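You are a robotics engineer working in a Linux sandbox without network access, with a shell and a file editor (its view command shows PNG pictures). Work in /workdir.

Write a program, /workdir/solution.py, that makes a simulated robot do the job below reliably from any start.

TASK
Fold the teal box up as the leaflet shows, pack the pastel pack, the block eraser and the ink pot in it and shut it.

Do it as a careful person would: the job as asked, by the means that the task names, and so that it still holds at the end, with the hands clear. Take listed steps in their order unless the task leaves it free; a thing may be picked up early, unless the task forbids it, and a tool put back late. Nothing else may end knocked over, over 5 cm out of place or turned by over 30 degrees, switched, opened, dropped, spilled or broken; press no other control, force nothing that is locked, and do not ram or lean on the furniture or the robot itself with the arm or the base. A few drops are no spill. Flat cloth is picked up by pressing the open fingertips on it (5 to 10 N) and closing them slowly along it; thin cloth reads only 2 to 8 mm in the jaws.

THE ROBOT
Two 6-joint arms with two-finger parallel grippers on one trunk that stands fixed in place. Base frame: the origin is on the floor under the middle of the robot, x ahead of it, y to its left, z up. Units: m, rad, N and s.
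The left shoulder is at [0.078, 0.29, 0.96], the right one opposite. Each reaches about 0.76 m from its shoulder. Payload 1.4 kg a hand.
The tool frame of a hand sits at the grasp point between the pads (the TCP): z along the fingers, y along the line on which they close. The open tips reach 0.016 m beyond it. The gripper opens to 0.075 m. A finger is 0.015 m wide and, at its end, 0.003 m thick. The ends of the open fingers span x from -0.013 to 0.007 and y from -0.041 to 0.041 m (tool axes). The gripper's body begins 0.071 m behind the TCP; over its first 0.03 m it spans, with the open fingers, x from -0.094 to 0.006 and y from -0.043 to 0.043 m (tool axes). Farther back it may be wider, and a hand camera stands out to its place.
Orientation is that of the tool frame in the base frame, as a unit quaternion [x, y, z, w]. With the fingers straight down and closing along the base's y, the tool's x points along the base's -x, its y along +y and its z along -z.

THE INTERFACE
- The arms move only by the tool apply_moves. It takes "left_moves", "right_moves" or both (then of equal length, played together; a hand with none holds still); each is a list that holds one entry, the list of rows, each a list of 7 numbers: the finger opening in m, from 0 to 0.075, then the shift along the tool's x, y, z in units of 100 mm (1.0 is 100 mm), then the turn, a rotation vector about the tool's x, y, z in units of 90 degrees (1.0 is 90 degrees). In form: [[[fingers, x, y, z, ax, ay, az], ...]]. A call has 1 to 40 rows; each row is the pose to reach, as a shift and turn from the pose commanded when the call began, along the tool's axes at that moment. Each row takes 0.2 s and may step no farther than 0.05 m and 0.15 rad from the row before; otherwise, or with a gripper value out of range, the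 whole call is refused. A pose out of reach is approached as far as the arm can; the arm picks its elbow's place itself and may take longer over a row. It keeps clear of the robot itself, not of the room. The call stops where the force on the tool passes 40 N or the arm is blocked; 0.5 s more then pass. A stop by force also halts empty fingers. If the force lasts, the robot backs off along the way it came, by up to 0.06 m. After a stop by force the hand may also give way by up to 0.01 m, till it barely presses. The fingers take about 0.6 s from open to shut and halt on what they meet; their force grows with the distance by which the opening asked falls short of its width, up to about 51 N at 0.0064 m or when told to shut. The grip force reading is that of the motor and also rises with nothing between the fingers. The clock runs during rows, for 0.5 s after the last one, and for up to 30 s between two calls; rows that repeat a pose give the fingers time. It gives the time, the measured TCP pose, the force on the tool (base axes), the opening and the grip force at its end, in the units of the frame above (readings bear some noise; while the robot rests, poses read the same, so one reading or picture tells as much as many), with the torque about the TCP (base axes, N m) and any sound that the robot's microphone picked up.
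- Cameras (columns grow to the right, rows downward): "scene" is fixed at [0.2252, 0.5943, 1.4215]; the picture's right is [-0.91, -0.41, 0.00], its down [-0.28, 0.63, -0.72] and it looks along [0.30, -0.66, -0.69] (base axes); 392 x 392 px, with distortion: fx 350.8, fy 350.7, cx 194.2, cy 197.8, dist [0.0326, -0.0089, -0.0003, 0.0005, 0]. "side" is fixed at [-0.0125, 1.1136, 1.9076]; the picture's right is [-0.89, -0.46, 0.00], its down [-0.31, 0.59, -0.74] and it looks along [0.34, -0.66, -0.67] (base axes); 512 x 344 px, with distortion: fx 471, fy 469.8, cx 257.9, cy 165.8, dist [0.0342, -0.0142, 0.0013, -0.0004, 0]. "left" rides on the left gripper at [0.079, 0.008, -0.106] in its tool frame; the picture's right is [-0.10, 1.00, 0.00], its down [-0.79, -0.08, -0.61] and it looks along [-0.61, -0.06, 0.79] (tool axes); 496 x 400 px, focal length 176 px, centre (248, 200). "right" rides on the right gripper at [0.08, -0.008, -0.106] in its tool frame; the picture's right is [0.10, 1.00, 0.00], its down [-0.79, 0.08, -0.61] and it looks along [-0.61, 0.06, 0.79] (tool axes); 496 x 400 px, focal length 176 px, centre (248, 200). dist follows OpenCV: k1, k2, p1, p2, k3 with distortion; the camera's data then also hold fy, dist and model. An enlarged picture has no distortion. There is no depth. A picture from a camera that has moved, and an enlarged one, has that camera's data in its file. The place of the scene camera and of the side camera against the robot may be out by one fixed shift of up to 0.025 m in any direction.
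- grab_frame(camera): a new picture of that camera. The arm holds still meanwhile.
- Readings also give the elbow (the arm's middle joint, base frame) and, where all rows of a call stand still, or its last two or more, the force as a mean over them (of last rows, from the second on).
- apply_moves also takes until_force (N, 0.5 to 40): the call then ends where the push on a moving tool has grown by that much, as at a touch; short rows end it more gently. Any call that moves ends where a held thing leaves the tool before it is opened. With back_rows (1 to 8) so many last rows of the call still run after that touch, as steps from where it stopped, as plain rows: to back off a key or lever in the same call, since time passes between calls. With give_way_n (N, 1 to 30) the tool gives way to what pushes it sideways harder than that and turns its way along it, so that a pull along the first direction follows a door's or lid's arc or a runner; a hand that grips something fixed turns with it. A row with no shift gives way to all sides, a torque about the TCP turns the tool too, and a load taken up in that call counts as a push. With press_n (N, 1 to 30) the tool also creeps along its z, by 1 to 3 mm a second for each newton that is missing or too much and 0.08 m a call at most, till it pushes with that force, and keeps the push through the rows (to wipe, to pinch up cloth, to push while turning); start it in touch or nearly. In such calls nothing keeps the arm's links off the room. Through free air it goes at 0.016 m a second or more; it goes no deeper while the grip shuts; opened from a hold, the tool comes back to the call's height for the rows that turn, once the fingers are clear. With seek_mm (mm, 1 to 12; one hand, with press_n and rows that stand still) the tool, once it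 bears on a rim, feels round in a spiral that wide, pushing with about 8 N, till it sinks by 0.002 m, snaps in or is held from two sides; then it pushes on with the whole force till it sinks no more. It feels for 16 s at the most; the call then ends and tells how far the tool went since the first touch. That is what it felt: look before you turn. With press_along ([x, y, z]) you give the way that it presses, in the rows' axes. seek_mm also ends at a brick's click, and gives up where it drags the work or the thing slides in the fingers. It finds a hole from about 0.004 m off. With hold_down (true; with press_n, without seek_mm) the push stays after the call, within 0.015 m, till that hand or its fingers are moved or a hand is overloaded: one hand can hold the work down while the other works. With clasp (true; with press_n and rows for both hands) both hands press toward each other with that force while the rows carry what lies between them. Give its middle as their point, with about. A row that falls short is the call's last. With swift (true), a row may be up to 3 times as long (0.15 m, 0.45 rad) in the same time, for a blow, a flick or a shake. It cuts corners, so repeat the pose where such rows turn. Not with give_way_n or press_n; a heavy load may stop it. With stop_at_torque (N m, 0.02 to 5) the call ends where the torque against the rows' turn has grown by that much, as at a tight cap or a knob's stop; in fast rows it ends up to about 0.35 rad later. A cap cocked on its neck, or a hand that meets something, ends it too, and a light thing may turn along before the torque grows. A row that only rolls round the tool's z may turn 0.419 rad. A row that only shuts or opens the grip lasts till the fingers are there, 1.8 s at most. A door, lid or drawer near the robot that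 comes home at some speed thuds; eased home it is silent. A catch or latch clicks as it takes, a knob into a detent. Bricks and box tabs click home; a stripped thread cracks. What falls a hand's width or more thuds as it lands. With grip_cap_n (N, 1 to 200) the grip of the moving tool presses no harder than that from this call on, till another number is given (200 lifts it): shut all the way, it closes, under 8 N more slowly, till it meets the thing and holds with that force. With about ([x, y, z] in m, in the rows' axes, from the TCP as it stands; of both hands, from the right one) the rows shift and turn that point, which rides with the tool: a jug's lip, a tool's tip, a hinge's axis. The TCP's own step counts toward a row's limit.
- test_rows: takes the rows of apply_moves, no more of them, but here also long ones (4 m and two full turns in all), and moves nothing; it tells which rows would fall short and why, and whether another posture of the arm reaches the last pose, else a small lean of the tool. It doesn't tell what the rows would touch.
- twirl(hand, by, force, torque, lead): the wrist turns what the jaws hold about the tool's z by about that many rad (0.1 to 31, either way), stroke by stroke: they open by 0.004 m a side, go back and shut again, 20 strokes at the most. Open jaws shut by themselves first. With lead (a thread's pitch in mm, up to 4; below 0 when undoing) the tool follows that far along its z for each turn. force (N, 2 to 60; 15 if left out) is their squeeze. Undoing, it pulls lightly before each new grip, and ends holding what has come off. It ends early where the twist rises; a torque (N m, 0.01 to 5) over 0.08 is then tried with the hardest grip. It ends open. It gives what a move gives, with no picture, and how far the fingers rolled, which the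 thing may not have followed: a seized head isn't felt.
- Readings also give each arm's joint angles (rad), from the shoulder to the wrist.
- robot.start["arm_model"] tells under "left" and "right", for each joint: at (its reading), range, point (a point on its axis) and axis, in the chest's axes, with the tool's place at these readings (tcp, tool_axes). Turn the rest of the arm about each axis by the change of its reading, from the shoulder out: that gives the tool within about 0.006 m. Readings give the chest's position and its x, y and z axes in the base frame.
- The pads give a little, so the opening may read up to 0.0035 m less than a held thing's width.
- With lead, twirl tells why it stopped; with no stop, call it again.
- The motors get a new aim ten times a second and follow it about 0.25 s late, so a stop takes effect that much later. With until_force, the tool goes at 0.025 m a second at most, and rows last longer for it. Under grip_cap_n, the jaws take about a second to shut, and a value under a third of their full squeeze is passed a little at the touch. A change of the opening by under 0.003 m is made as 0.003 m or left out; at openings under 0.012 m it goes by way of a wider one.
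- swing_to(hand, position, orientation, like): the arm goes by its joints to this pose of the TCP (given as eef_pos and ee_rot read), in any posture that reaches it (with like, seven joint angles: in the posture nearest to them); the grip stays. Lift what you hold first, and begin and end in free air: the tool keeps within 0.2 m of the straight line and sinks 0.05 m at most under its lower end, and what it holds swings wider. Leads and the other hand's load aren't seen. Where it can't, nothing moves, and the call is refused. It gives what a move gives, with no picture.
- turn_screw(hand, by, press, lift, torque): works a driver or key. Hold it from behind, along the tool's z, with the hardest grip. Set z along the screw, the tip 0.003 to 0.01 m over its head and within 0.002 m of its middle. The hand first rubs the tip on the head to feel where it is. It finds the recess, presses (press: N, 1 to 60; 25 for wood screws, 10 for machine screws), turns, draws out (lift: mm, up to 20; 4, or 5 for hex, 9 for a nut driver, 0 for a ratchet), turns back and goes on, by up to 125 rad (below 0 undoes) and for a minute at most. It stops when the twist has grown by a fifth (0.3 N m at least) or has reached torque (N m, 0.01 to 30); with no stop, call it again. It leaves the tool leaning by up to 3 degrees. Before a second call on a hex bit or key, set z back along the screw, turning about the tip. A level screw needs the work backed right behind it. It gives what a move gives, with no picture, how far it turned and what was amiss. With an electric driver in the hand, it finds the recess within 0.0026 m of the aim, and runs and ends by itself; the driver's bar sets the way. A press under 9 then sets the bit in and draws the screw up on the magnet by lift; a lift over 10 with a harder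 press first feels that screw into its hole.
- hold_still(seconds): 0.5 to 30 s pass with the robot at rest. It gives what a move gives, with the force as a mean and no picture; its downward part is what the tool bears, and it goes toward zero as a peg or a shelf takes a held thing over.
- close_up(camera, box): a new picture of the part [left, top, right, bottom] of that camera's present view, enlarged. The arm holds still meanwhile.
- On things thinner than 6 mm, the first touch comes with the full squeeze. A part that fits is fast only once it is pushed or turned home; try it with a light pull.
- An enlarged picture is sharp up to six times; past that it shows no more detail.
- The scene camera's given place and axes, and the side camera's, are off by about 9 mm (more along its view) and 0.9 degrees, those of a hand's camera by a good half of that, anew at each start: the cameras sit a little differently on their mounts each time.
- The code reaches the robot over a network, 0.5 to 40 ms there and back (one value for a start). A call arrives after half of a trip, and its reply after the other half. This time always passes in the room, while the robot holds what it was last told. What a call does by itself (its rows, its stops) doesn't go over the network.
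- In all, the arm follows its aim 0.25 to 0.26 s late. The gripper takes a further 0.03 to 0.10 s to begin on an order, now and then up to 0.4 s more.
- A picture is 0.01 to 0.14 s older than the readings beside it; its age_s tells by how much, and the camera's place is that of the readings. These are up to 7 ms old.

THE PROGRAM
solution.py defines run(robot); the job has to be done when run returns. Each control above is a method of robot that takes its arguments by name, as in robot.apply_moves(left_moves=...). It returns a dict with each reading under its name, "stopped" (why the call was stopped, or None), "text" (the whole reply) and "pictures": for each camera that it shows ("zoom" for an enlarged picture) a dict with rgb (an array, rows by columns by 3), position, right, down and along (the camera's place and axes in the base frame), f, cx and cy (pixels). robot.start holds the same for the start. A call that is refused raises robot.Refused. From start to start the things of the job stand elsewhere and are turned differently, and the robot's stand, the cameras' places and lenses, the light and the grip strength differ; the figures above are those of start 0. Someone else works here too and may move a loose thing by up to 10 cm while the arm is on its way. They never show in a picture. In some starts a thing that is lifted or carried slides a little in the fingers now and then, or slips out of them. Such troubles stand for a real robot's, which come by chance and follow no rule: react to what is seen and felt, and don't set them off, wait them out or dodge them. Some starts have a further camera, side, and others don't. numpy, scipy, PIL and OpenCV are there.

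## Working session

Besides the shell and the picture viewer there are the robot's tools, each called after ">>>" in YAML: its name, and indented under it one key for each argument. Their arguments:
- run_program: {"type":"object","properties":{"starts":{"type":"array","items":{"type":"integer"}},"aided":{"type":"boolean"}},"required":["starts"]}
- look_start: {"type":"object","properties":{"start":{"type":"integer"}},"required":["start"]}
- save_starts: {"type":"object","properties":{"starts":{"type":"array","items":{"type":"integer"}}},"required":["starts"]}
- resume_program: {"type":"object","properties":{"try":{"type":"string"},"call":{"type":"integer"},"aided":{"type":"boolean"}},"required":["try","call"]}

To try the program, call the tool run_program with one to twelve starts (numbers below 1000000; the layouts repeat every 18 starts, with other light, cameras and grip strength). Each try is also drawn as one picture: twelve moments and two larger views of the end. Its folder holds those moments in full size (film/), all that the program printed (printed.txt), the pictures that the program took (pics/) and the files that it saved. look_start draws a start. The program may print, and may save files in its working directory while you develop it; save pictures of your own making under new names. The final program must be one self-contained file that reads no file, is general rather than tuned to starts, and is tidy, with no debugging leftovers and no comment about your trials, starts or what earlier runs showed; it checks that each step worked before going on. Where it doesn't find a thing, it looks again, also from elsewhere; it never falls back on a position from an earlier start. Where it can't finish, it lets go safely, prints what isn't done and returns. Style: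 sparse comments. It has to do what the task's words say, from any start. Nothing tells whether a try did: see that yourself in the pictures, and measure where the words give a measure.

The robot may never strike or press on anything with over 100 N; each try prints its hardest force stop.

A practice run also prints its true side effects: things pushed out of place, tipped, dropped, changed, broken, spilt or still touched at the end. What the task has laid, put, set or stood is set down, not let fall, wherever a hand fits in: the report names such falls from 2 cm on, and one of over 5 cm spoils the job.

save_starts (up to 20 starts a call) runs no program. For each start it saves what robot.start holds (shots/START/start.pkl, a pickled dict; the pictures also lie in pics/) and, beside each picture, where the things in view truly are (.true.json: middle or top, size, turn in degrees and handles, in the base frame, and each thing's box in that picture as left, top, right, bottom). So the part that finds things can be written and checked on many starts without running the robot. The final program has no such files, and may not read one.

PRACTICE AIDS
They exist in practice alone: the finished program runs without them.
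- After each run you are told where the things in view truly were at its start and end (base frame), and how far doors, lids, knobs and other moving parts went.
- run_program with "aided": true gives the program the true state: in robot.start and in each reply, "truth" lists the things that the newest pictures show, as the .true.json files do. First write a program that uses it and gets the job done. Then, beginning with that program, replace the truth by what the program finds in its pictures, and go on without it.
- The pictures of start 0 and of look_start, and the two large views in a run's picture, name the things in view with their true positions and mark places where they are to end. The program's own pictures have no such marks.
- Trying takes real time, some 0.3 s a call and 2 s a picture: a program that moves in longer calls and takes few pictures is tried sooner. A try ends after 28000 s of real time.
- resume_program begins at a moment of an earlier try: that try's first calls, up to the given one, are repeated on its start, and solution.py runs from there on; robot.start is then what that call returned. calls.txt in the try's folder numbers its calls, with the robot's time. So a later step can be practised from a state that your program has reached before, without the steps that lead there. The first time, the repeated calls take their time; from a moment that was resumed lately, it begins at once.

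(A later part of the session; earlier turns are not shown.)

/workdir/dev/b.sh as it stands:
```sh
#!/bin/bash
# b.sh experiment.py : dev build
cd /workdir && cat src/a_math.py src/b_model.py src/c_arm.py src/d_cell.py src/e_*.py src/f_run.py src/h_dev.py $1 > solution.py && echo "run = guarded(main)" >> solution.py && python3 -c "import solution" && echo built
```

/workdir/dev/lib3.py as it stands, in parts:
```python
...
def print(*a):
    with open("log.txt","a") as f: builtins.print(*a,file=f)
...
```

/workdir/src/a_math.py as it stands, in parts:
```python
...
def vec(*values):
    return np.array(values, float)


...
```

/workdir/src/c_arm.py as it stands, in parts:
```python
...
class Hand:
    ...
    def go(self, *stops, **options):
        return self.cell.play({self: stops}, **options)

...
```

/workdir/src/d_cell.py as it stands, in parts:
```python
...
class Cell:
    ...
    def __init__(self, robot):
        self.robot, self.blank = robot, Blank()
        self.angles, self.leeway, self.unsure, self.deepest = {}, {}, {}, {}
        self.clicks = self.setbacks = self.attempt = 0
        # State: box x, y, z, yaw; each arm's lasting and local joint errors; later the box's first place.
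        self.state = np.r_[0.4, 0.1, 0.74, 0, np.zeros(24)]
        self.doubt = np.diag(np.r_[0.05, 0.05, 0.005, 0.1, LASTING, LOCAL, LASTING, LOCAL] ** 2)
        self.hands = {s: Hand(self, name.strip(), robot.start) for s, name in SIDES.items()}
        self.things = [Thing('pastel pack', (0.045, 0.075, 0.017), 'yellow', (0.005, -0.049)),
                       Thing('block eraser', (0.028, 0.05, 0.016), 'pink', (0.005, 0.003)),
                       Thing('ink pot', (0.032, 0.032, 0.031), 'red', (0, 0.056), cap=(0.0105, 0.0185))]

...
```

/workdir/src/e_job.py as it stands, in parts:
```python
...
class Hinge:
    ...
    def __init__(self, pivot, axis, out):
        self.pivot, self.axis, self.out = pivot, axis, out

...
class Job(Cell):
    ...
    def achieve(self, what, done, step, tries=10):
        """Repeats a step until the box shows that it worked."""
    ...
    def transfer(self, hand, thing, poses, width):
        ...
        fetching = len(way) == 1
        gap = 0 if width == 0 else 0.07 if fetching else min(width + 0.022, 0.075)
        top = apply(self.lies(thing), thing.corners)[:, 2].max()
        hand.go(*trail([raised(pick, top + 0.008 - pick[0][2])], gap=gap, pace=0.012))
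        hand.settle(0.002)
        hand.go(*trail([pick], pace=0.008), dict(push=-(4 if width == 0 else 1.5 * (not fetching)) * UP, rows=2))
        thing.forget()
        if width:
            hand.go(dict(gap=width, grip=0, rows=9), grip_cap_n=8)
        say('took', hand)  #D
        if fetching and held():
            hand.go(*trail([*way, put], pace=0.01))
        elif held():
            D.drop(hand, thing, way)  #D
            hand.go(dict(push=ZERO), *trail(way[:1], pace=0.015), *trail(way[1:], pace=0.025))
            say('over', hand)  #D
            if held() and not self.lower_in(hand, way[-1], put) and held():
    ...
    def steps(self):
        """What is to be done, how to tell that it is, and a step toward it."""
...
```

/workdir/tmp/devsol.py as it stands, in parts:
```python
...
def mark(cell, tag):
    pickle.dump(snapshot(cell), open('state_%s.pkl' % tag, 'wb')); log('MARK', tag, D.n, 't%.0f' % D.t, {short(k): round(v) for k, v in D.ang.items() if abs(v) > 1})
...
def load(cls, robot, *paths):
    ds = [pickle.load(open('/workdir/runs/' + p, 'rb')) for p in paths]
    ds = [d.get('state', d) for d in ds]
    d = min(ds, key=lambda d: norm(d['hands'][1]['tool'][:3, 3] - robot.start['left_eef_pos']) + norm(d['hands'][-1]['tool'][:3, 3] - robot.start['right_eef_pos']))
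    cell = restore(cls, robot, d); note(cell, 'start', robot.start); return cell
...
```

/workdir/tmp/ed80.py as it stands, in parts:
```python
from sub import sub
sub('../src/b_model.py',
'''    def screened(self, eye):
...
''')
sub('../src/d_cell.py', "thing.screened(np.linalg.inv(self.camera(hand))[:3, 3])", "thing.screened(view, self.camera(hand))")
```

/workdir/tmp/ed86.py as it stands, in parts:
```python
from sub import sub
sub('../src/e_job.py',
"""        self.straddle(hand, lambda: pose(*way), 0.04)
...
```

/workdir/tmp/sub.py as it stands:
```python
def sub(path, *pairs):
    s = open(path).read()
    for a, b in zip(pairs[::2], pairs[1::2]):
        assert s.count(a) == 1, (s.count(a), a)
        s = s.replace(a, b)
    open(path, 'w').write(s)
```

>>> resume_program:
  try: "086_start360"
  call: 413
  aided: true

```text
start 360: the program ran to its end; ended at 857 s after 0 calls; force stops 0; side effects: ink pot is still touched; picture: runs/087_start360/film.png
truly, at the start (base frame, m): teal box middle [0.411, 0.104, 0.741], turned -85.0 degrees; pastel pack middle [0.433, -0.11, 0.748], turned -36.0 degrees; teal box inside top [0.413, 0.104, 0.743], turned -85.0 degrees; block eraser middle [0.319, -0.12, 0.748], turned 38.0 degrees; ink pot middle [0.638, -0.056, 0.755], turned 167.0 degrees; teal box wall top middle [0.301, 0.094, 0.741], turned to -0.0 degrees (shut 90.0, open 0.0); teal box front wall middle [0.326, 0.096, 0.741], turned to -0.0 degrees (shut 90.0, open 0.0); teal box inner wall middle [0.276, 0.092, 0.741], turned to 0.0 degrees (shut 90.0, open 0.0); teal box right front ear middle [0.334, -0.026, 0.741], turned to -0.0 degrees (shut 90.0, open 0.0); teal box left front ear middle [0.313, 0.219, 0.741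], turned to -0.0 degrees (shut 90.0, open 0.0); teal box right side middle [0.422, -0.019, 0.741], turned to 0.0 degrees (shut 90.0, open 0.0); teal box left side middle [0.4, 0.227, 0.741], turned to 0.0 degrees (shut 90.0, open 0.0); teal box back wall middle [0.496, 0.111, 0.741], turned to -0.0 degrees (shut 90.0, open 0.0); teal box right back ear middle [0.506, -0.011, 0.741], turned to 0.0 degrees (shut 90.0, open 0.0); teal box left back ear middle [0.485, 0.234, 0.741], turned to 0.0 degrees (shut 90.0, open 0.0); teal box lid middle [0.577, 0.118, 0.741], turned to -0.0 degrees (shut 90.0, open 0.0)
truly, at the end (base frame, m): teal box middle [0.354, 0.107, 0.741], turned -88.0 degrees; pastel pack middle [0.352, 0.061, 0.751], turned -88.0 degrees; teal box inside top [0.356, 0.108, 0.743], turned -88.0 degrees; block eraser middle [0.353, 0.121, 0.751], turned -119.0 degrees; ink pot middle [0.364, 0.171, 0.81], turned -92.0 degrees; teal box left side middle [0.35, 0.209, 0.763], turned to 89.3 degrees (shut 90.0, open 0.0); teal box left back ear middle [0.413, 0.187, 0.763], turned to 86.5 degrees (shut 90.0, open 0.0); teal box left front ear middle [0.29, 0.18, 0.763], turned to 89.5 degrees (shut 90.0, open 0.0); teal box wall top middle [0.293, 0.105, 0.785], turned to 87.2 degrees (shut 90.0, open 0.0); teal box inner wall middle [0.297, 0.105, 0.764], turned to 91.8 degrees (shut 90.0, open 0.0); teal box back wall middle [0.435, 0.111, 0.755], turned to 37.0 degrees (shut 90.0, open 0.0); teal box front wall middle [0.289, 0.105, 0.763], turned to 89.3 degrees (shut 90.0, open 0.0); teal box left lid wing middle [0.489, 0.21, 0.817], turned to 90.9 degrees (shut 90.0, open 0.0); teal box lid middle [0.5, 0.113, 0.803], turned to -0.6 degrees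 (shut 90.0, open 0.0); teal box right back ear middle [0.42, 0.033, 0.763], turned to 85.1 degrees (shut 90.0, open 0.0); teal box right front ear middle [0.296, 0.031, 0.763], turned to 89.5 degrees (shut 90.0, open 0.0)
truly, parts that move: teal box wall top turns from 90 (shut) to 0 (open) degrees: -0 at the start, -0 to 97.2 on the way, 87.2 at the end; teal box front wall turns from 90 (shut) to 0 (open) degrees: -0 at the start, -0 to 91.5 on the way, 89.3 at the end; teal box inner wall turns from 90 (shut) to 0 (open) degrees: 0 at the start, 0 to 109.9 on the way, 91.8 at the end; teal box right front ear turns from 90 (shut) to 0 (open) degrees: -0 at the start, -3.1 to 147.4 on the way, 89.5 at the end; teal box left front ear turns from 90 (shut) to 0 (open) degrees: -0 at the start, -0.7 to 145.8 on the way, 89.5 at the end; teal box right side turns from 90 (shut) to 0 (open) degrees: 0 at the start, 0 to 135.9 on the way, 89.5 at the end; teal box left side turns from 90 (shut) to 0 (open) degrees: 0 at the start, 0 to 134.5 on the way, 89.3 at the end; teal box back wall turns from 90 (shut) to 0 (open) degrees: -0 at the start, -0.9 to 83 on the way, 37 at the end
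856.7 None [0.362, 0.1638, 0.8167] 0.035 5.3 [-1.9, -2.1, 0.0]
[]
[('ink pot', [0.364, 0.171, 0.81], 1)]
```

```bash
cd /workdir && cat solution.py | head -8 && ls -la tmp/final_086.py && ls runs | tail -3
```

```text
def run(robot):
    s = robot.start
    print(s.get('t'), s.get('stopped'), s.get('right_eef_pos'), s.get('right_opening'), s.get('right_finger_force'), s.get('right_force'))
    print([l for l in s['text'].split('\n') if l.startswith(('stopped', 'heard'))])
    print([(t['name'], t['centre'], t.get('tilt')) for t in s.get('truth', []) if t['name'] == 'ink pot'])
-rw-r--r-- 1 agent agent 99598 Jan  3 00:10 tmp/final_086.py
086_start370
086_start371
087_start360
```

>>> resume_program:
  try: "086_start360"
  call: 414
  aided: true

```text
start 360: the program ran to its end; ended at 859 s after 0 calls; force stops 0; side effects: kit box is still touched; ink pot is still touched; picture: runs/088_start360/film.png
truly, at the start (base frame, m): teal box middle [0.411, 0.104, 0.741], turned -85.0 degrees; pastel pack middle [0.433, -0.11, 0.748], turned -36.0 degrees; teal box inside top [0.413, 0.104, 0.743], turned -85.0 degrees; block eraser middle [0.319, -0.12, 0.748], turned 38.0 degrees; ink pot middle [0.638, -0.056, 0.755], turned 167.0 degrees; teal box wall top middle [0.301, 0.094, 0.741], turned to -0.0 degrees (shut 90.0, open 0.0); teal box front wall middle [0.326, 0.096, 0.741], turned to -0.0 degrees (shut 90.0, open 0.0); teal box inner wall middle [0.276, 0.092, 0.741], turned to 0.0 degrees (shut 90.0, open 0.0); teal box right front ear middle [0.334, -0.026, 0.741], turned to -0.0 degrees (shut 90.0, open 0.0); teal box left front ear middle [0.313, 0.219, 0.741], turned to -0.0 degrees (shut 90.0, open 0.0); teal box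 right side middle [0.422, -0.019, 0.741], turned to 0.0 degrees (shut 90.0, open 0.0); teal box left side middle [0.4, 0.227, 0.741], turned to 0.0 degrees (shut 90.0, open 0.0); teal box back wall middle [0.496, 0.111, 0.741], turned to -0.0 degrees (shut 90.0, open 0.0); teal box right back ear middle [0.506, -0.011, 0.741], turned to 0.0 degrees (shut 90.0, open 0.0); teal box left back ear middle [0.485, 0.234, 0.741], turned to 0.0 degrees (shut 90.0, open 0.0); teal box lid middle [0.577, 0.118, 0.741], turned to -0.0 degrees (shut 90.0, open 0.0)
truly, at the end (base frame, m): teal box middle [0.354, 0.107, 0.741], turned -88.0 degrees; pastel pack middle [0.352, 0.061, 0.751], turned -88.0 degrees; teal box inside top [0.356, 0.108, 0.743], turned -88.0 degrees; block eraser middle [0.353, 0.121, 0.751], turned -119.0 degrees; ink pot middle [0.365, 0.173, 0.759], turned -91.0 degrees; teal box left side middle [0.35, 0.209, 0.763], turned to 89.3 degrees (shut 90.0, open 0.0); teal box left back ear middle [0.413, 0.187, 0.763], turned to 86.5 degrees (shut 90.0, open 0.0); teal box back wall middle [0.435, 0.111, 0.755], turned to 37.0 degrees (shut 90.0, open 0.0); teal box inner wall middle [0.297, 0.105, 0.764], turned to 91.8 degrees (shut 90.0, open 0.0); teal box front wall middle [0.289, 0.105, 0.763], turned to 89.3 degrees (shut 90.0, open 0.0); teal box wall top middle [0.293, 0.105, 0.785], turned to 87.2 degrees (shut 90.0, open 0.0); teal box right back ear middle [0.42, 0.033, 0.763], turned to 85.1 degrees (shut 90.0, open 0.0); teal box left lid wing middle [0.489, 0.21, 0.817], turned to 90.9 degrees (shut 90.0, open 0.0); teal box lid middle [0.5, 0.113, 0.803], turned to -0.6 degrees (shut 90.0, open 0.0); teal box right side middle [0.358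, 0.006, 0.763], turned to 89.5 degrees (shut 90.0, open 0.0); teal box right lid wing middle [0.496, 0.016, 0.817], turned to 90.6 degrees (shut 90.0, open 0.0)
truly, parts that move: teal box wall top turns from 90 (shut) to 0 (open) degrees: -0 at the start, -0 to 87.2 on the way, 87.2 at the end; teal box front wall turns from 90 (shut) to 0 (open) degrees: -0 at the start, -0 to 89.3 on the way, 89.3 at the end; teal box inner wall turns from 90 (shut) to 0 (open) degrees: 0 at the start, 0 to 91.8 on the way, 91.8 at the end; teal box right front ear turns from 90 (shut) to 0 (open) degrees: -0 at the start, -0 to -0 on the way, -0 at the end; teal box left front ear turns from 90 (shut) to 0 (open) degrees: -0 at the start, -0 to -0 on the way, -0 at the end; teal box right side turns from 90 (shut) to 0 (open) degrees: 0 at the start, 0 to 89.5 on the way, 89.5 at the end; teal box left side turns from 90 (shut) to 0 (open) degrees: 0 at the start, 0 to 89.3 on the way, 89.3 at the end; teal box back wall turns from 90 (shut) to 0 (open) degrees: -0 at the start, -0 to 37 on the way, 37 at the end
859.1 None [0.3626, 0.1657, 0.7645] 0.035 4.9 [-0.4, -0.9, 3.9]
[]
[('ink pot', [0.365, 0.173, 0.759], 0)]
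```

>>> resume_program:
  try: "086_start360"
  call: 415
  aided: true

```text
start 360: the program ran to its end; ended at 861 s after 0 calls; force stops 0; side effects: kit box is still touched; picture: runs/089_start360/film.png
truly, at the start (base frame, m): teal box middle [0.411, 0.104, 0.741], turned -85.0 degrees; pastel pack middle [0.433, -0.11, 0.748], turned -36.0 degrees; teal box inside top [0.413, 0.104, 0.743], turned -85.0 degrees; block eraser middle [0.319, -0.12, 0.748], turned 38.0 degrees; ink pot middle [0.638, -0.056, 0.755], turned 167.0 degrees; teal box wall top middle [0.301, 0.094, 0.741], turned to -0.0 degrees (shut 90.0, open 0.0); teal box front wall middle [0.326, 0.096, 0.741], turned to -0.0 degrees (shut 90.0, open 0.0); teal box inner wall middle [0.276, 0.092, 0.741], turned to 0.0 degrees (shut 90.0, open 0.0); teal box right front ear middle [0.334, -0.026, 0.741], turned to -0.0 degrees (shut 90.0, open 0.0); teal box left front ear middle [0.313, 0.219, 0.741], turned to -0.0 degrees (shut 90.0, open 0.0); teal box right side middle [0.422, -0.019, 0.741], turned to 0.0 degrees (shut 90.0, open 0.0); teal box left side middle [0.4, 0.227, 0.741], turned to 0.0 degrees (shut 90.0, open 0.0); teal box back wall middle [0.496, 0.111, 0.741], turned to -0.0 degrees (shut 90.0, open 0.0); teal box right back ear middle [0.506, -0.011, 0.741], turned to 0.0 degrees (shut 90.0, open 0.0); teal box left back ear middle [0.485, 0.234, 0.741], turned to 0.0 degrees (shut 90.0, open 0.0); teal box lid middle [0.577, 0.118, 0.741], turned to -0.0 degrees (shut 90.0, open 0.0)
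truly, at the end (base frame, m): teal box middle [0.353, 0.108, 0.741], turned -88.0 degrees; pastel pack middle [0.352, 0.061, 0.751], turned -88.0 degrees; teal box inside top [0.355, 0.108, 0.743], turned -88.0 degrees; block eraser middle [0.352, 0.121, 0.751], turned -119.0 degrees; ink pot middle [0.364, 0.173, 0.758], turned -91.0 degrees; teal box left side middle [0.349, 0.209, 0.763], turned to 89.3 degrees (shut 90.0, open 0.0); teal box left back ear middle [0.412, 0.187, 0.763], turned to 86.5 degrees (shut 90.0, open 0.0); teal box back wall middle [0.435, 0.111, 0.755], turned to 37.0 degrees (shut 90.0, open 0.0); teal box inner wall middle [0.296, 0.105, 0.764], turned to 91.8 degrees (shut 90.0, open 0.0); teal box front wall middle [0.289, 0.105, 0.763], turned to 89.3 degrees (shut 90.0, open 0.0); teal box wall top middle [0.292, 0.105, 0.785], turned to 87.2 degrees (shut 90.0, open 0.0); teal box right back ear middle [0.419, 0.033, 0.763], turned to 85.1 degrees (shut 90.0, open 0.0); teal box left lid wing middle [0.488, 0.21, 0.817], turned to 90.9 degrees (shut 90.0, open 0.0); teal box lid middle [0.499, 0.113, 0.802], turned to -0.6 degrees (shut 90.0, open 0.0); teal box right side middle [0.357, 0.006, 0.763], turned to 89.5 degrees (shut 90.0, open 0.0); teal box right lid wing middle [0.496, 0.016, 0.817], turned to 90.6 degrees (shut 90.0, open 0.0)
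truly, parts that move: teal box wall top turns from 90 (shut) to 0 (open) degrees: -0 at the start, -0 to 87.2 on the way, 87.2 at the end; teal box front wall turns from 90 (shut) to 0 (open) degrees: -0 at the start, -0 to 89.3 on the way, 89.3 at the end; teal box inner wall turns from 90 (shut) to 0 (open) degrees: 0 at the start, 0 to 91.8 on the way, 91.8 at the end; teal box right front ear turns from 90 (shut) to 0 (open) degrees: -0 at the start, -0 to -0 on the way, -0 at the end; teal box left front ear turns from 90 (shut) to 0 (open) degrees: -0 at the start, -0 to -0 on the way, -0 at the end; teal box right side turns from 90 (shut) to 0 (open) degrees: 0 at the start, 0 to 89.5 on the way, 89.5 at the end; teal box left side turns from 90 (shut) to 0 (open) degrees: 0 at the start, 0 to 89.3 on the way, 89.3 at the end; teal box back wall turns from 90 (shut) to 0 (open) degrees: -0 at the start, -0 to 37 on the way, 37 at the end
861.4 None [0.3632, 0.167, 0.7661] 0.0473 0.1 [-0.3, 0.6, 0.9]
[]
[('ink pot', [0.364, 0.173, 0.758], 0)]
```

>>> resume_program:
  try: "086_start360"
  call: 417
  aided: true

```text
start 360: the program ran to its end; ended at 865 s after 0 calls; force stops 0; side effects: none; picture: runs/090_start360/film.png
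truly, at the start (base frame, m): teal box middle [0.411, 0.104, 0.741], turned -85.0 degrees; pastel pack middle [0.433, -0.11, 0.748], turned -36.0 degrees; teal box inside top [0.413, 0.104, 0.743], turned -85.0 degrees; block eraser middle [0.319, -0.12, 0.748], turned 38.0 degrees; ink pot middle [0.638, -0.056, 0.755], turned 167.0 degrees; teal box wall top middle [0.301, 0.094, 0.741], turned to -0.0 degrees (shut 90.0, open 0.0); teal box front wall middle [0.326, 0.096, 0.741], turned to -0.0 degrees (shut 90.0, open 0.0); teal box inner wall middle [0.276, 0.092, 0.741], turned to 0.0 degrees (shut 90.0, open 0.0); teal box right front ear middle [0.334, -0.026, 0.741], turned to -0.0 degrees (shut 90.0, open 0.0); teal box left front ear middle [0.313, 0.219, 0.741], turned to -0.0 degrees (shut 90.0, open 0.0); teal box right side middle [0.422, -0.019, 0.741], turned to 0.0 degrees (shut 90.0, open 0.0); teal box left side middle [0.4, 0.227, 0.741], turned to 0.0 degrees (shut 90.0, open 0.0); teal box back wall middle [0.496, 0.111, 0.741], turned to -0.0 degrees (shut 90.0, open 0.0); teal box right back ear middle [0.506, -0.011, 0.741], turned to 0.0 degrees (shut 90.0, open 0.0); teal box left back ear middle [0.485, 0.234, 0.741], turned to 0.0 degrees (shut 90.0, open 0.0); teal box lid middle [0.577, 0.118, 0.741], turned to -0.0 degrees (shut 90.0, open 0.0)
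truly, at the end (base frame, m): teal box middle [0.353, 0.108, 0.741], turned -88.0 degrees; pastel pack middle [0.352, 0.061, 0.751], turned -88.0 degrees; teal box inside top [0.355, 0.108, 0.743], turned -88.0 degrees; block eraser middle [0.352, 0.121, 0.751], turned -119.0 degrees; ink pot middle [0.364, 0.173, 0.758], turned -91.0 degrees; teal box wall top middle [0.292, 0.105, 0.785], turned to 87.2 degrees (shut 90.0, open 0.0); teal box left side middle [0.349, 0.209, 0.763], turned to 89.3 degrees (shut 90.0, open 0.0); teal box left back ear middle [0.412, 0.187, 0.763], turned to 86.5 degrees (shut 90.0, open 0.0); teal box left lid wing middle [0.488, 0.21, 0.817], turned to 90.9 degrees (shut 90.0, open 0.0); teal box inner wall middle [0.296, 0.105, 0.764], turned to 91.8 degrees (shut 90.0, open 0.0); teal box front wall middle [0.289, 0.105, 0.763], turned to 89.3 degrees (shut 90.0, open 0.0); teal box back wall middle [0.435, 0.111, 0.755], turned to 37.0 degrees (shut 90.0, open 0.0); teal box lid middle [0.499, 0.113, 0.802], turned to -0.6 degrees (shut 90.0, open 0.0); teal box lid flap middle [0.544, 0.115, 0.854], turned to 63.8 degrees (shut 90.0, open 0.0); teal box right back ear middle [0.419, 0.033, 0.763], turned to 85.1 degrees (shut 90.0, open 0.0); teal box right side middle [0.357, 0.006, 0.763], turned to 89.5 degrees (shut 90.0, open 0.0)
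truly, parts that move: teal box wall top turns from 90 (shut) to 0 (open) degrees: -0 at the start, -0 to 87.2 on the way, 87.2 at the end; teal box front wall turns from 90 (shut) to 0 (open) degrees: -0 at the start, -0 to 89.3 on the way, 89.3 at the end; teal box inner wall turns from 90 (shut) to 0 (open) degrees: 0 at the start, 0 to 91.8 on the way, 91.8 at the end; teal box right front ear turns from 90 (shut) to 0 (open) degrees: -0 at the start, -0 to -0 on the way, -0 at the end; teal box left front ear turns from 90 (shut) to 0 (open) degrees: -0 at the start, -0 to -0 on the way, -0 at the end; teal box right side turns from 90 (shut) to 0 (open) degrees: 0 at the start, 0 to 89.5 on the way, 89.5 at the end; teal box left side turns from 90 (shut) to 0 (open) degrees: 0 at the start, 0 to 89.3 on the way, 89.3 at the end; teal box back wall turns from 90 (shut) to 0 (open) degrees: -0 at the start, -0 to 37 on the way, 37 at the end
865.3 None [0.3622, 0.1626, 0.9175] 0.0751 0.1 [-0.8, 0.1, 0.4]
[]
[('ink pot', [0.364, 0.173, 0.758], 0)]
```

```bash
cd /workdir && awk '$1 > 417' runs/086_start360/calls.txt | awk '{printf "%s:%s:%s ", $1, $2, substr($4,1,1)}'; echo; echo; awk '$1 > 380' runs/086_start362/calls.txt | awk '{printf "%s:%s:%s ", $1, $2, substr($4,1,1)}'; python3 - <<'EOF'
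import cv2, numpy as np
d='/workdir/runs/086_start360/pics/'
ims=[cv2.imread(d+n+'.png') for n in ('472_right','484_right','491_right','521_left')]
cv2.imwrite('/workdir/tmp/v360.png', np.vstack([np.hstack(ims[:2]), np.hstack(ims[2:])]))
EOF
```

```text
418:865.4:g 419:868.4:a 420:869.3:a 421:869.4:g 422:871.4:a 423:872.1:a 424:872.9:a 425:873.6:a 426:875.6:a 427:879.3:a 428:882.1:a 429:883.0:a 430:884.5:a 431:886.2:a 432:888.0:a 433:888.0:g 434:889.1:s 435:889.9:s 436:891.7:a 437:896.5:a 438:900.1:a 439:904.9:a 440:904.9:g 441:906.5:a 442:907.3:a 443:914.9:a 444:916.2:a 445:917.4:a 446:918.5:a 447:921.1:a 448:921.8:a 449:922.6:a 450:927.3:a 451:928.7:a 452:932.6:a 453:933.4:a 454:934.1:a 455:934.9:a 456:936.2:a 457:939.2:a 458:940.7:a 459:942.5:a 460:944.0:a 461:944.8:a 462:946.1:a 463:949.2:a 464:953.8:h 465:957.9:a 466:961.6:a 467:963.3:a 468:963.4:g 469:972.1:a 470:974.3:a 

381:795.9:g 382:796.8:a 383:799.1:a 384:800.5:a 385:802.2:a 386:804.2:a 387:804.2:g 388:808.7:a 389:809.4:a 390:809.5:g 391:811.3:a 392:813.2:a 393:817.0:a 394:822.8:a 395:822.8:g 396:824.5:a 397:826.9:a 398:828.9:a 399:830.6:a 400:833.0:a 401:833.0:g 402:835.5:a 403:839.6:a 404:843.6:a 405:848.1:a 406:848.2:g 407:850.6:a 408:851.4:a 409:859.1:a 410:860.4:a 411:861.8:a 412:863.0:a 413:865.6:a 414:866.3:a 415:867.1:a 416:871.9:a 417:873.2:a 418:877.2:a 419:877.9:a 420:879.0:a 421:879.7:a 422:881.1:a 423:884.0:a 424:885.6:a 425:887.4:a 426:888.9:a 427:889.6:a 428:891.0:a 429:894.2:a 430:898.8:h 431:903.0:a 432:906.5:a 433:908.3:a 434:908.3:g 435:923.7:a 436:925.8:a 
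```

View /workdir/tmp/v360.png

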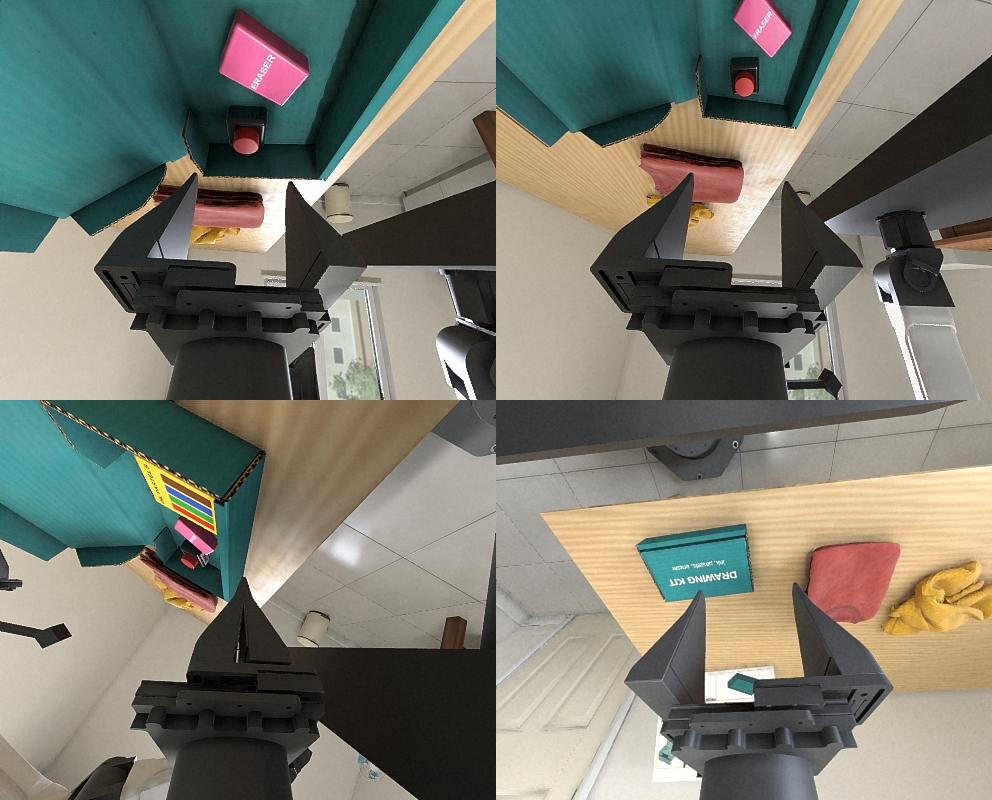

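```bash
cd /workdir && cp tmp/final_086.py solution.py && sed -n '/^class Thing/,$p' src/b_model.py; for d in runs/07[89]_start* runs/08[34]_start*; do printf "%s " ${d#runs/}; sed -n '/^MARK 11/,/^MARK 14/p' $d/log.txt | grep -E '^plan (pastel|block|ink)' | awk '{printf "%s%s ", substr($2,1,1), $4}' | sed -E 's/(\S+ )\1+/\1/g'; sed -n '/^MARK 11/,/^MARK 14/p' $d/log.txt | grep -c ' took '; done | awk '{printf "%s | ", $0} NR % 4 == 0 {print ""}'
```

```text
class Thing:
    """A block to be packed, known by its size and by the colour of itself or of its cap."""

    def __init__(self, name, size, colour, slot, cap=None):
        self.name, self.size, self.colour = name, vec(*size), colour
        self.slot = frame(turn(UP, 90), vec(*slot, 2 * HALF))
        self.corners = self.size * lattice((-0.5, 0.5), (-0.5, 0.5), (0, 1))
        # Ways to lie: the shapes that show, their tilt and their odds. Tumbles count only once it is upset.
        self.stances, self.tumbles, self.upset = [([self.corners], np.eye(4), 1)], [], False
        if cap:
            radius, low = cap
            mark = np.array([turn(UP, a) @ vec(radius, 0, z) for a in range(0, 360, 30) for z in (low, size[2])])
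            upright, middle = [mark, np.minimum(self.corners, vec(1, 1, low))], self.corners.mean(0)
            lying = [(part - middle) @ turn(V, 90) + middle for part in upright]
            self.stances = [(upright, np.eye(4), 1), (lying, np.eye(4), 0.8)]
        else:
            for axis, angle in (V, 35), (V, 65), (V, 90), (U, 25), (U, 50), (U, 90):
                corners = self.corners @ turn(axis, angle).T
                tilt = frame(turn(axis, angle), -vec(*corners.mean(0)[:2], corners[:, 2].min()))
                self.tumbles.append(([apply(tilt, self.corners)], tilt, 0.93))
        self.forget()

    def forget(self):
        self.pose, self.packed, self.stowed = None, False, False

    @property
    def tilted(self):
        return self.pose[2, 2] < 0.95

    def fits(self, pose, slack=0):
        """Whether, lying so in the box, it leaves room for the flap, the wings, the back wall and the lid."""
        u, v, w = apply(pose, self.corners).T
        return max(-0.044 - u.min(), (u.max() - 0.054) / 3, abs(v).max() - 0.082, 3 * (w.max() - 0.037)) < slack

    def top(self, pose):
        return apply(pose, self.size * lattice(np.linspace(-0.5, 0.5, 5), np.linspace(-0.5, 0.5, 5), [1]))

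    def gap(self, pose, points):
        """How far beside it, lying so, each of these points is."""
        beyond = abs(apply(np.linalg.inv(pose), points) - self.corners.mean(0)) - self.size / 2
        return (beyond if pose[2, 2] < 0.95 else beyond[..., :2]).max(-1)

    def screened(self, view, T):
        """Whether a part of it lies behind the box's walls or beyond the view. T leads from the box to the camera."""
        corners, eye = apply(self.pose, self.corners), np.linalg.inv(T)[:3, 3]
        at_rim = corners + (eye - corners) * (0.045 - corners[:, 2:]) / (eye[2] - corners[:, 2:])
        return (abs(at_rim) > (0.06, 0.1, 1)).any() or (abs(view.pixel(apply(T, corners)) / view.centre - 1) > 1).any()

    def seek(self, view, T, level):
        """How well, and in what pose, the thing explains a blot of its colour. T leads from the base to the camera."""
        mask = cv2.morphologyEx(view.colour[self.colour].astype('u1'), cv2.MORPH_CLOSE, np.ones((5, 5)))
        back, fits = np.linalg.inv(T), [(0, 0, None)]
        for contour in cv2.findContours(mask, cv2.RETR_EXTERNAL, cv2.CHAIN_APPROX_NONE)[0]:
            hull = cv2.convexHull(contour)
            ray = back[:3, :3] @ np.r_[(contour.mean((0, 1)) - view.centre) / view.scale, 1]
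            for shapes, tilt, odds in self.stances + self.tumbles * self.upset:
                start = back[:3, 3] + ray * (level + shapes[0][:, 2].mean() - back[2, 3]) / min(ray[2], -0.05)
                if cv2.contourArea(hull) > 8 and ray[2] < -0.1 and 0.1 < start[0] < 0.85 and abs(start[1]) < 0.5:
                    match, pose = self.explain(view, T, hull, vec(*start[:2], level), shapes)
                    fits += [(odds * match, match, pose @ tilt)] if match else []
        return max(fits, key=lambda fit: fit[0])[1:]

    def explain(self, view, T, hull, start, shapes):
        """Fits the coloured part to a blot, and the body under it, if any, to what is dark round the blot."""
        def pose(x):
            R = turn(UP, 4 * x[2])
            return frame(R, start + vec(x[0], x[1], 0) / 1e3 - R @ shapes[0].mean(0) * [1, 1, 0])

        def outline(points, x):
            return cv2.convexHull(view.pixel(apply(T @ pose(x), points)).astype('f4'))[:, 0]

        def cover(polygon, grown=0):
            edge = np.roll(polygon, -1, 0) - polygon
            normal = np.c_[-edge[:, 1], edge[:, 0]] / (norm(edge)[:, None] + 1e-9)
            return np.clip((grid @ normal.T - (normal * polygon).sum(1)).min(1) + 0.5 + grown, 0, 1)

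        def covers(x):
            masks = [cover(outline(points, x)) for points in shapes]
            far, near = (norm(apply(T @ pose(x), shapes[i].mean(0))) for i in (0, -1))
            return masks[0] * (1 - masks[-1] * (far > near)), masks[-1]

        def cost(x):
            return -sum(mask @ vote for mask, vote in zip(covers(x), votes[:len(shapes)]))

        if not 0.18 < cv2.contourArea(hull) / cv2.contourArea(outline(shapes[0], ZERO)) < 2:
            return 0, None
        shown = view.pixel(apply(T, start + (0.02 + self.size[1] / 2) * lattice((-1, 1), (-1, 1), (0, 0.7))))
        low, high = np.clip([shown.min(0), shown.max(0)], 0, view.grey.shape[::-1]).astype(int)
        grid = lattice(*map(range, low, high)).astype(int)
        own, dark = cover(hull[:, 0], 0.8), view.colour['dark'][grid[:, 1], grid[:, 0]]
        votes = np.maximum(2 * own - 1, 0.7 * dark - 1), np.maximum(own, dark) - 0.5
        guess = min((vec(0, 0, a / 4) for a in range(0, 360, 14)), key=cost)
        x = minimize(cost, guess, method='Nelder-Mead',
                     options=dict(initial_simplex=guess + 3 * np.eye(4, 3), xatol=0.1, fatol=0.1)).x
        mark, body = covers(x)
        overlap = mark @ own / (np.maximum(mark, own).sum() + 1)
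        return overlap * (body @ np.maximum(own, dark)) / (body.sum() + 1), pose(x)


078_start120 p3 p6 b6 i6 4 | 078_start121 p6 b6 i6 4 | 078_start122 p6 b6 i6 3 | 078_start123 p6 b6 i6 5 | 
078_start124 p3 p6 b6 i6 5 | 078_start125 p6 b6 i6 3 | 078_start126 p6 b6 i6 3 | 078_start127 p3 p6 b6 i3 i6 6 | 
078_start128 p6 b6 i6 3 | 078_start129 p6 p3 p6 b6 i6 5 | 078_start130 p6 i6 b3 b6 5 | 078_start131 p6 b6 i3 i6 4 | 
079_start132 p6 b6 i6 3 | 079_start133 p3 p6 b6 i6 4 | 079_start134 p6 b6 i6 4 | 079_start135 p6 b6 i6 3 | 
079_start136 p6 b6 i6 3 | 079_start137 p6 b6 b3 b6 i6 4 | 079_start138 p3 p6 b6 i6 3 | 079_start139 p6 b6 i6 3 | 
079_start140 p6 b6 i6 5 | 079_start141 p6 b6 i6 3 | 079_start142 p3 p6 b6 i6 p6 4 | 079_start143 p6 b6 i6 3 | 
083_start192 p3 p6 b6 i6 4 | 083_start210 p3 p6 b6 i6 4 | 083_start228 p6 b6 i6 3 | 083_start246 p3 p6 b6 i6 4 | 
083_start264 p3 p6 b6 i6 4 | 083_start282 p3 p6 b6 i6 4 | 084_start204 p6 b6 i6 3 | 084_start222 p6 b6 i6 4 | 
084_start246 p3 p6 b6 i6 4 | 084_start300 p3 p6 b6 i6 4 | 084_start318 p3 p6 b6 i6 5 | 084_start336 0 | 
```

```bash
cd /workdir && for d in 078_start121 078_start123 078_start124 078_start127 079_start134 079_start140 079_start142 084_start222 084_start318; do echo "== $d"; sed -n '/^MARK 11/,/^MARK 14/p' runs/$d/log.txt | awk '/^plan (pastel|block|ink)/{name=$2} / took /{sub(/.* g/,"g"); sub(/ \|.*/,""); printf "\n  took %s %s", name, $0} / put /{p=1; s=$3; g=$6; printf " put %s %s", s, g; next} p && / spot /{ if (substr(name,1,1)==substr($4,1,1) || (name=="ink" && $4=="pot") || (name=="block" && $4=="eraser")) { if (!(name=="pastel" && $4=="pot")) {printf " -> %s %s %s %s %s", $4, $5, $6, $7, $8; p=0} } }'; echo; done
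```

```text
== 078_start121

  took pastel g45 put r@7,-48,6 g45 -> pack 0.91 8,-50,-91 err 1,-1,-2
  took block g27 put r@6,9,8 g27 -> eraser 0.87 -2,9,-76 err 1,1,-0
  took ink g34
  took ink g34 put r@-8,60,6 g34 -> pot 0.72 -14,60,174 err 0,4,-5
== 078_start123

  took pastel g45 put r@-1,-47,60 g0 -> pack 0.93 -53,-176,-78 z8 tilt
  took pastel g45 put r@-1,-47,6 g45 -> pack 0.91 -3,-48,-92 err 0,0,-1
  took block g27 put r@5,8,5 g27 -> eraser 0.90 0,8,-91 err 1,1,-0
  took ink g34 put r@-1,61,61 g0 -> pot 0.00   
  took ink g34 put r@-2,57,4 g34 -> pot 0.71 -4,59,-178 err 0,5,3
== 078_start124

  took pastel g0 put r@-84,-161,16 g0 -> pack 0.89 -84,-163,-91 err -1,0,1
  took pastel g45 put r@-3,-49,3 g45 -> pack 0.92 -1,-49,-91 err 2,0,-0
  took block g0 put r@-9,-209,-1 g0 -> eraser 0.86 50,-220,-121 z8 tilt
  took block g27 put r@-3,16,5 g27 -> eraser 0.93 -2,16,-121 err 1,0,-1
  took ink g34 put r@11,56,6 g34 -> pot 0.73 9,53,-29 err 0,1,2
== 078_start127

  took pastel g0 put r@163,-266,0 g0 -> pack 0.92 234,-174,6 err 6,0,-1
  took pastel g0 put r@36,-168,18 g0 -> pack 0.90 45,-174,-173 err 1,1,0
  took pastel g45 put r@-2,-49,3 g45 -> pack 0.90 1,-51,-92 err 2,-1,-1
  took block g27 put r@1,8,3 g27 -> eraser 0.91 4,8,-121 err 2,1,0
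  took ink g47 put r@85,-272,6 g47 -> pot 0.69 78,-276,-127 err 3,1,-0
  took ink g34 put r@10,49,1 g34 -> pot 0.77 17,54,152 err 1,2,4
== 079_start134

  took pastel g6 put r@-99,-187,15 g6 -> pack 0.90 -88,-159,97 z8 tilt
  took pastel g45 put r@-2,-48,4 g45 -> pack 0.90 -1,-48,-91 err 2,0,-1
  took block g27 put r@-3,7,4 g27 -> eraser 0.91 -2,7,-105 err 2,1,0
  took ink g34 put r@3,48,5 g34 -> pot 0.80 2,48,-13 err -1,3,2
== 079_start140

  took pastel g45 put r@5,-51,4 g45 -> pack 0.93 9,-53,-91 err 1,0,-1
  took block g27 put r@-5,-2,10 g27 -> eraser 0.89 -6,-4,-63 err 1,1,-2
  took ink g34 put r@-1,66,67 g0 -> pot 0.00   
  took ink g34 put r@1,67,66 g0 -> pot 0.58 98,-188,-127 z16 tilt
  took ink g34 put r@-6,55,7 g34 -> pot 0.68 -5,55,-176 err -1,4,5
== 079_start142

  took pastel g0 put r@-73,-161,16 g0 -> pack 0.91 -73,-163,-91 err -5,-1,-1
  took pastel g45 put r@-4,-48,5 g45 -> pack 0.90 -7,-46,-91 err 0,3,-2
  took block g27 put r@-2,8,6 g27 -> eraser 0.89 -3,9,-90 err 1,2,-1
  took ink g34 put r@-4,56,7 g34 -> pot 0.67 0,72,155 err 1,8,-9
== 084_start222

  took pastel g45 put r@-1,-48,3 g45 -> pack 0.91 -2,-48,-91 err 1,0,-1
  took block g27 put r@-3,15,4 g27 -> eraser 0.87 -6,15,-122 err 1,0,-2
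  took ink g34 put r@14,56,61 g0 -> pot 0.53 -67,277,55 z16 tilt
  took ink g34 put r@13,50,8 g34 -> pot 0.74 12,51,-120 err 0,2,0
== 084_start318

  took pastel g0 put r@12,-178,16 g0 -> pack 0.90 12,-178,-103 err 0,-2,0
  took pastel g45 put r@-3,-48,3 g45 -> pack 0.89 -7,-48,-92 err -2,1,-2
  took block g27 put r@-10,8,3 g27 -> eraser 0.92 -7,7,-105 err 1,0,-0
  took ink g34 put r@2,64,60 g0 -> pot 0.08 0,-62,126 z33 tilt
  took ink g34 put r@-4,55,2 g34 -> pot 0.67 -1,59,-173 err 0,4,8
```

```bash
cd /workdir && for d in 078_start123 079_start140 084_start222 084_start318; do echo "== $d"; grep -E '^MARK 1[123]' runs/$d/log.txt | cut -c1-22 | tr '\n' ';'; echo; sed -n '/^MARK 11/,/^MARK 14/p' runs/$d/log.txt | grep -B3 -E ' put .* g0' | grep -v -E 'look|spot|drop' | cut -c1-150; done; python3 - <<'EOF'
import json,glob
f=glob.glob('/workdir/shots/0/pics/*scene*.true.json')[0]
d=json.load(open(f)); d=d if isinstance(d,list) else d.get('things',d)
for t in d:
    if t['name'] in('ink pot','pastel pack','block eraser'): print(t)
EOF
```

```text
== 078_start123
MARK 11 342 t705 {'inn;MARK 12 384 t801 {'inn;MARK 13 401 t831 {'inn;
361 took r@-57,-177,-1 e2,-1,-3 f0,0,0 g45 | 
   >> 362 stopped in row 9 (right hand): the held thing left the tool; the commanded pose is now the measured one
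363 over r@-1,-47,60 e2,2,0 f0,-1,-1 g0 | 
363 put r@-1,-47,60 e2,2,0 f0,-1,-1 g0 | 
--
407 took r@168,-173,1 e2,1,-1 f0,0,-2 g34 | 
   >> 408 stopped in row 16 (right hand): the held thing left the tool; the commanded pose is now the measured one
409 over r@-1,61,61 e2,5,1 f0,0,0 g0 | 
409 put r@-1,61,61 e2,5,1 f0,0,0 g0 | 
== 079_start140
MARK 11 394 t806 {'LFE;MARK 12 422 t877 {'LFE;MARK 13 444 t924 {'LFE;
451 took r@102,-183,2 e-2,-1,0 f0,0,-3 g34 | 
   >> 452 stopped in row 9 (right hand): the held thing left the tool; the commanded pose is now the measured one
453 over r@-1,66,67 e2,10,7 f0,-1,0 g0 | 
453 put r@-1,66,67 e2,10,7 f0,-1,0 g0 | 
--
466 took r@110,-178,2 e0,0,0 f0,0,-2 g34 | 
   >> 467 stopped in row 8 (right hand): the held thing left the tool; the commanded pose is now the measured one
468 over r@1,67,66 e4,11,6 f-1,-1,0 g0 | 
468 put r@1,67,66 e4,11,6 f-1,-1,0 g0 | 
== 084_start222
MARK 11 365 t736 {'LFE;MARK 12 394 t795 {'LFE;MARK 13 411 t826 {'LFE;
421 took r@200,-319,0 e-2,0,-2 f0,0,-2 g34 | 
   >> 422 stopped in row 8 (right hand): the held thing left the tool; the commanded pose is now the measured one
423 over r@14,56,61 e1,7,1 f0,-1,-1 g0 | 
423 put r@14,56,61 e1,7,1 f0,-1,-1 g0 | 
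== 084_start318
MARK 11 423 t861 {'fla;MARK 12 465 t944 {'fla;MARK 13 479 t976 {'fla;
plan pastel pack 3 0 -47/0 -47/0 26,-177
442 took r@-100,-212,17 e-1,1,0 f0,0,-4 g0 | 
443 put r@12,-178,16 e-14,-1,-1 f2,0,-4 g0 | 
--
485 took r@10,-340,1 e0,-1,-1 f0,0,-1 g34 | 
   >> 486 stopped in row 25 (right hand): the held thing left the tool; the commanded pose is now the measured one
487 over r@2,64,60 e5,8,0 f-1,-1,0 g0 | 
487 put r@2,64,60 e5,8,0 f-1,-1,0 g0 | 
{'name': 'pastel pack', 'centre': [0.433, -0.11, 0.748], 'size': [0.045, 0.075, 0.017], 'yaw': -36.0, 'tilt': 0, 'foot_top_z': [0.74, 0.757], 'box': [214, 174, 244, 194]}
{'name': 'block eraser', 'centre': [0.319, -0.12, 0.748], 'size': [0.028, 0.05, 0.016], 'yaw': 38.0, 'tilt': 0, 'foot_top_z': [0.74, 0.756], 'box': [262, 184, 279, 201]}
{'name': 'ink pot', 'centre': [0.638, -0.056, 0.755], 'size': [0.034, 0.034, 0.031], 'yaw': 167.0, 'tilt': 0, 'foot_top_z': [0.74, 0.771], 'box': [149, 166, 164, 181]}
```

```bash
cd /workdir/tmp && cat > ed87.py <<'EOF'
from sub import sub
sub('../src/b_model.py',
"""    def __init__(self, name, size, colour, slot, cap=None):
        self.name, self.size, self.colour = name, vec(*size), colour
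""",
"""    def __init__(self, name, size, colour, slot, squeeze, cap=None):
        self.name, self.size, self.colour, self.squeeze = name, vec(*size), colour, squeeze
""")
sub('../src/d_cell.py',
"'yellow', (0.005, -0.049)),", "'yellow', (0.005, -0.049), 8),",
"'pink', (0.005, 0.003)),", "'pink', (0.005, 0.003), 8),",
"'red', (0, 0.056), cap=", "'red', (0, 0.056), 18, cap=")
sub('../src/e_job.py',
"hand.go(dict(gap=width, grip=0, rows=9), grip_cap_n=8)", "hand.go(dict(gap=width, grip=0, rows=9), grip_cap_n=thing.squeeze)")
EOF
python3 ed87.py && cd .. && cat > dev/x13.py <<'EOF'
def main(robot):
    j = load(Job, robot, '079_start140/state_13.pkl', '084_start222/state_13.pkl', '078_start123/state_13.pkl')
    j.achieve(*list(j.steps())[-2]); mark(j, '14')
EOF
dev/b.sh dev/x13.py
```

```text
built
```

>>> resume_program:
  try: "079_start140"
  call: 444
  aided: true

```text
start 140: the program ran to its end; ended at 1065 s after 51 calls; force stops 0; side effects: none; picture: runs/091_start140/film.png
truly, at the start (base frame, m): teal box middle [0.446, 0.194, 0.741], turned -60.0 degrees; pastel pack middle [0.291, 0.002, 0.748], turned 13.0 degrees; teal box inside top [0.447, 0.195, 0.743], turned -60.0 degrees; block eraser middle [0.358, -0.025, 0.748], turned 165.0 degrees; ink pot middle [0.472, -0.02, 0.755], turned 28.0 degrees; teal box left front ear middle [0.309, 0.258, 0.741], turned to -0.0 degrees (shut 90.0, open 0.0); teal box left side middle [0.385, 0.301, 0.741], turned to 0.0 degrees (shut 90.0, open 0.0); teal box front wall middle [0.372, 0.152, 0.741], turned to -0.0 degrees (shut 90.0, open 0.0); teal box wall top middle [0.35, 0.139, 0.741], turned to -0.0 degrees (shut 90.0, open 0.0); teal box left back ear middle [0.459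, 0.343, 0.741], turned to 0.0 degrees (shut 90.0, open 0.0); teal box inner wall middle [0.329, 0.127, 0.741], turned to 0.0 degrees (shut 90.0, open 0.0); teal box right front ear middle [0.431, 0.044, 0.741], turned to -0.0 degrees (shut 90.0, open 0.0); teal box back wall middle [0.52, 0.237, 0.741], turned to -0.0 degrees (shut 90.0, open 0.0); teal box left lid wing middle [0.537, 0.376, 0.741], turned to 0.0 degrees (shut 90.0, open 0.0); folded red t-shirt middle [0.445, 0.52, 0.771], turned -89.0 degrees; teal box lid middle [0.59, 0.277, 0.741], turned to -0.0 degrees (shut 90.0, open 0.0)
truly, at the end (base frame, m): teal box middle [0.372, 0.164, 0.741], turned -90.0 degrees; pastel pack middle [0.38, 0.11, 0.751], turned -90.0 degrees; teal box inside top [0.374, 0.164, 0.743], turned -90.0 degrees; block eraser middle [0.365, 0.159, 0.751], turned 119.0 degrees; ink pot middle [0.367, 0.216, 0.758], turned 89.0 degrees; teal box wall top middle [0.311, 0.165, 0.785], turned to 87.4 degrees (shut 90.0, open 0.0); teal box inner wall middle [0.315, 0.165, 0.764], turned to 91.6 degrees (shut 90.0, open 0.0); teal box front wall middle [0.308, 0.165, 0.763], turned to 89.3 degrees (shut 90.0, open 0.0); teal box left front ear middle [0.312, 0.239, 0.763], turned to 89.5 degrees (shut 90.0, open 0.0); teal box left side middle [0.373, 0.266, 0.763], turned to 89.2 degrees (shut 90.0, open 0.0); teal box right front ear middle [0.311, 0.09, 0.763], turned to 89.5 degrees (shut 90.0, open 0.0); teal box left back ear middle [0.436, 0.241, 0.763], turned to 84.5 degrees (shut 90.0, open 0.0); teal box back wall middle [0.453, 0.164, 0.755], turned to 38.6 degrees (shut 90.0, open 0.0); teal box right side middle [0.371, 0.062, 0.763], turned to 88.9 degrees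 (shut 90.0, open 0.0); teal box right back ear middle [0.435, 0.086, 0.763], turned to 84.4 degrees (shut 90.0, open 0.0); teal box lid middle [0.517, 0.163, 0.805], turned to -0.5 degrees (shut 90.0, open 0.0)
truly, parts that move: teal box left front ear turns from 90 (shut) to 0 (open) degrees: -0 at the start, -1.3 to 143.8 on the way, 89.5 at the end; teal box left side turns from 90 (shut) to 0 (open) degrees: 0 at the start, 0 to 134.9 on the way, 89.2 at the end; teal box front wall turns from 90 (shut) to 0 (open) degrees: -0 at the start, -0 to 91.6 on the way, 89.3 at the end; teal box wall top turns from 90 (shut) to 0 (open) degrees: -0 at the start, -0 to 97.2 on the way, 87.4 at the end; teal box left back ear turns from 90 (shut) to 0 (open) degrees: 0 at the start, -1.3 to 143 on the way, 84.5 at the end; teal box inner wall turns from 90 (shut) to 0 (open) degrees: 0 at the start, 0 to 110.9 on the way, 91.6 at the end; teal box right front ear turns from 90 (shut) to 0 (open) degrees: -0 at the start, -2.4 to 144.2 on the way, 89.5 at the end; teal box back wall turns from 90 (shut) to 0 (open) degrees: -0 at the start, -0.5 to 86.8 on the way, 38.6 at the end
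```

```bash
cd /workdir && grep -v -E 'look|drop|spot . (pack|eraser)' runs/091_start140/log.txt | cut -c1-140
```

```text
plan ink pot 6 32 33/32 90/32 -3,56
448 spot r pot 0.83 101,-184,121 err 1,0,3
plan ink pot 6 32 31/32 90/32 -3,56
451 took r@100,-182,3 e-1,2,1 f1,0,-2 g34 | 
   >> 452 stopped in row 8 (right hand): the held thing left the tool; the commanded pose is now the measured one
453 over r@-1,67,68 e2,11,8 f0,-1,-1 g0 | 
453 put r@-1,67,68 e2,11,8 f0,-1,-1 g0 | 
457 spot r pot 0.35 134,284,122 z16 tilt 0 err 32,463,2 TILT 0 z15
460 spot r pot 0.64 101,-184,-146 z16 tilt 0 err -1,-5,4 TILT 0 z15
plan ink pot 6 32 34/32 90/32 -3,56
464 spot r pot 0.86 105,-178,124 z16 tilt 0 err 3,1,4 TILT 0 z15
plan ink pot 6 32 34/32 90/32 -3,56
469 took r@105,-178,2 e1,0,0 f0,1,-2 g34 | 
   >> 470 stopped in row 7 (right hand): the held thing left the tool; the commanded pose is now the measured one
471 over r@-1,64,66 e2,8,6 f0,-1,-2 g0 | 
471 put r@-1,64,66 e2,8,6 f0,-1,-2 g0 | 
475 spot r pot 0.00 
478 spot r pot 0.66 99,-184,-136 z16 tilt 0 err 0,-4,-6 TILT 0 z15
plan ink pot 6 32 44/32 90/32 -3,56
481 spot r pot 0.87 102,-178,141 z16 tilt 0 err 3,2,1 TILT 0 z15
plan ink pot 6 32 51/32 90/32 -3,56
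484 took r@103,-178,2 e1,-1,0 f0,0,-2 g34 | 
485 over r@2,65,63 e5,9,3 f-1,-1,0 g34 | 
491 put r@-4,55,7 e-1,-1,2 f0,0,-2 g34 | 
495 spot r pot 0.69 -5,56,5 err 0,4,6
MARK 14 495 t1065 {'LFE': 90, 'LS': 89, 'front': 89, 'top': 87, 'LBE': 84, 'inner': 92, 'back': 39, 'LW': 90, 'RFE': 90, 'RS': 89, 'RBE': 84
```

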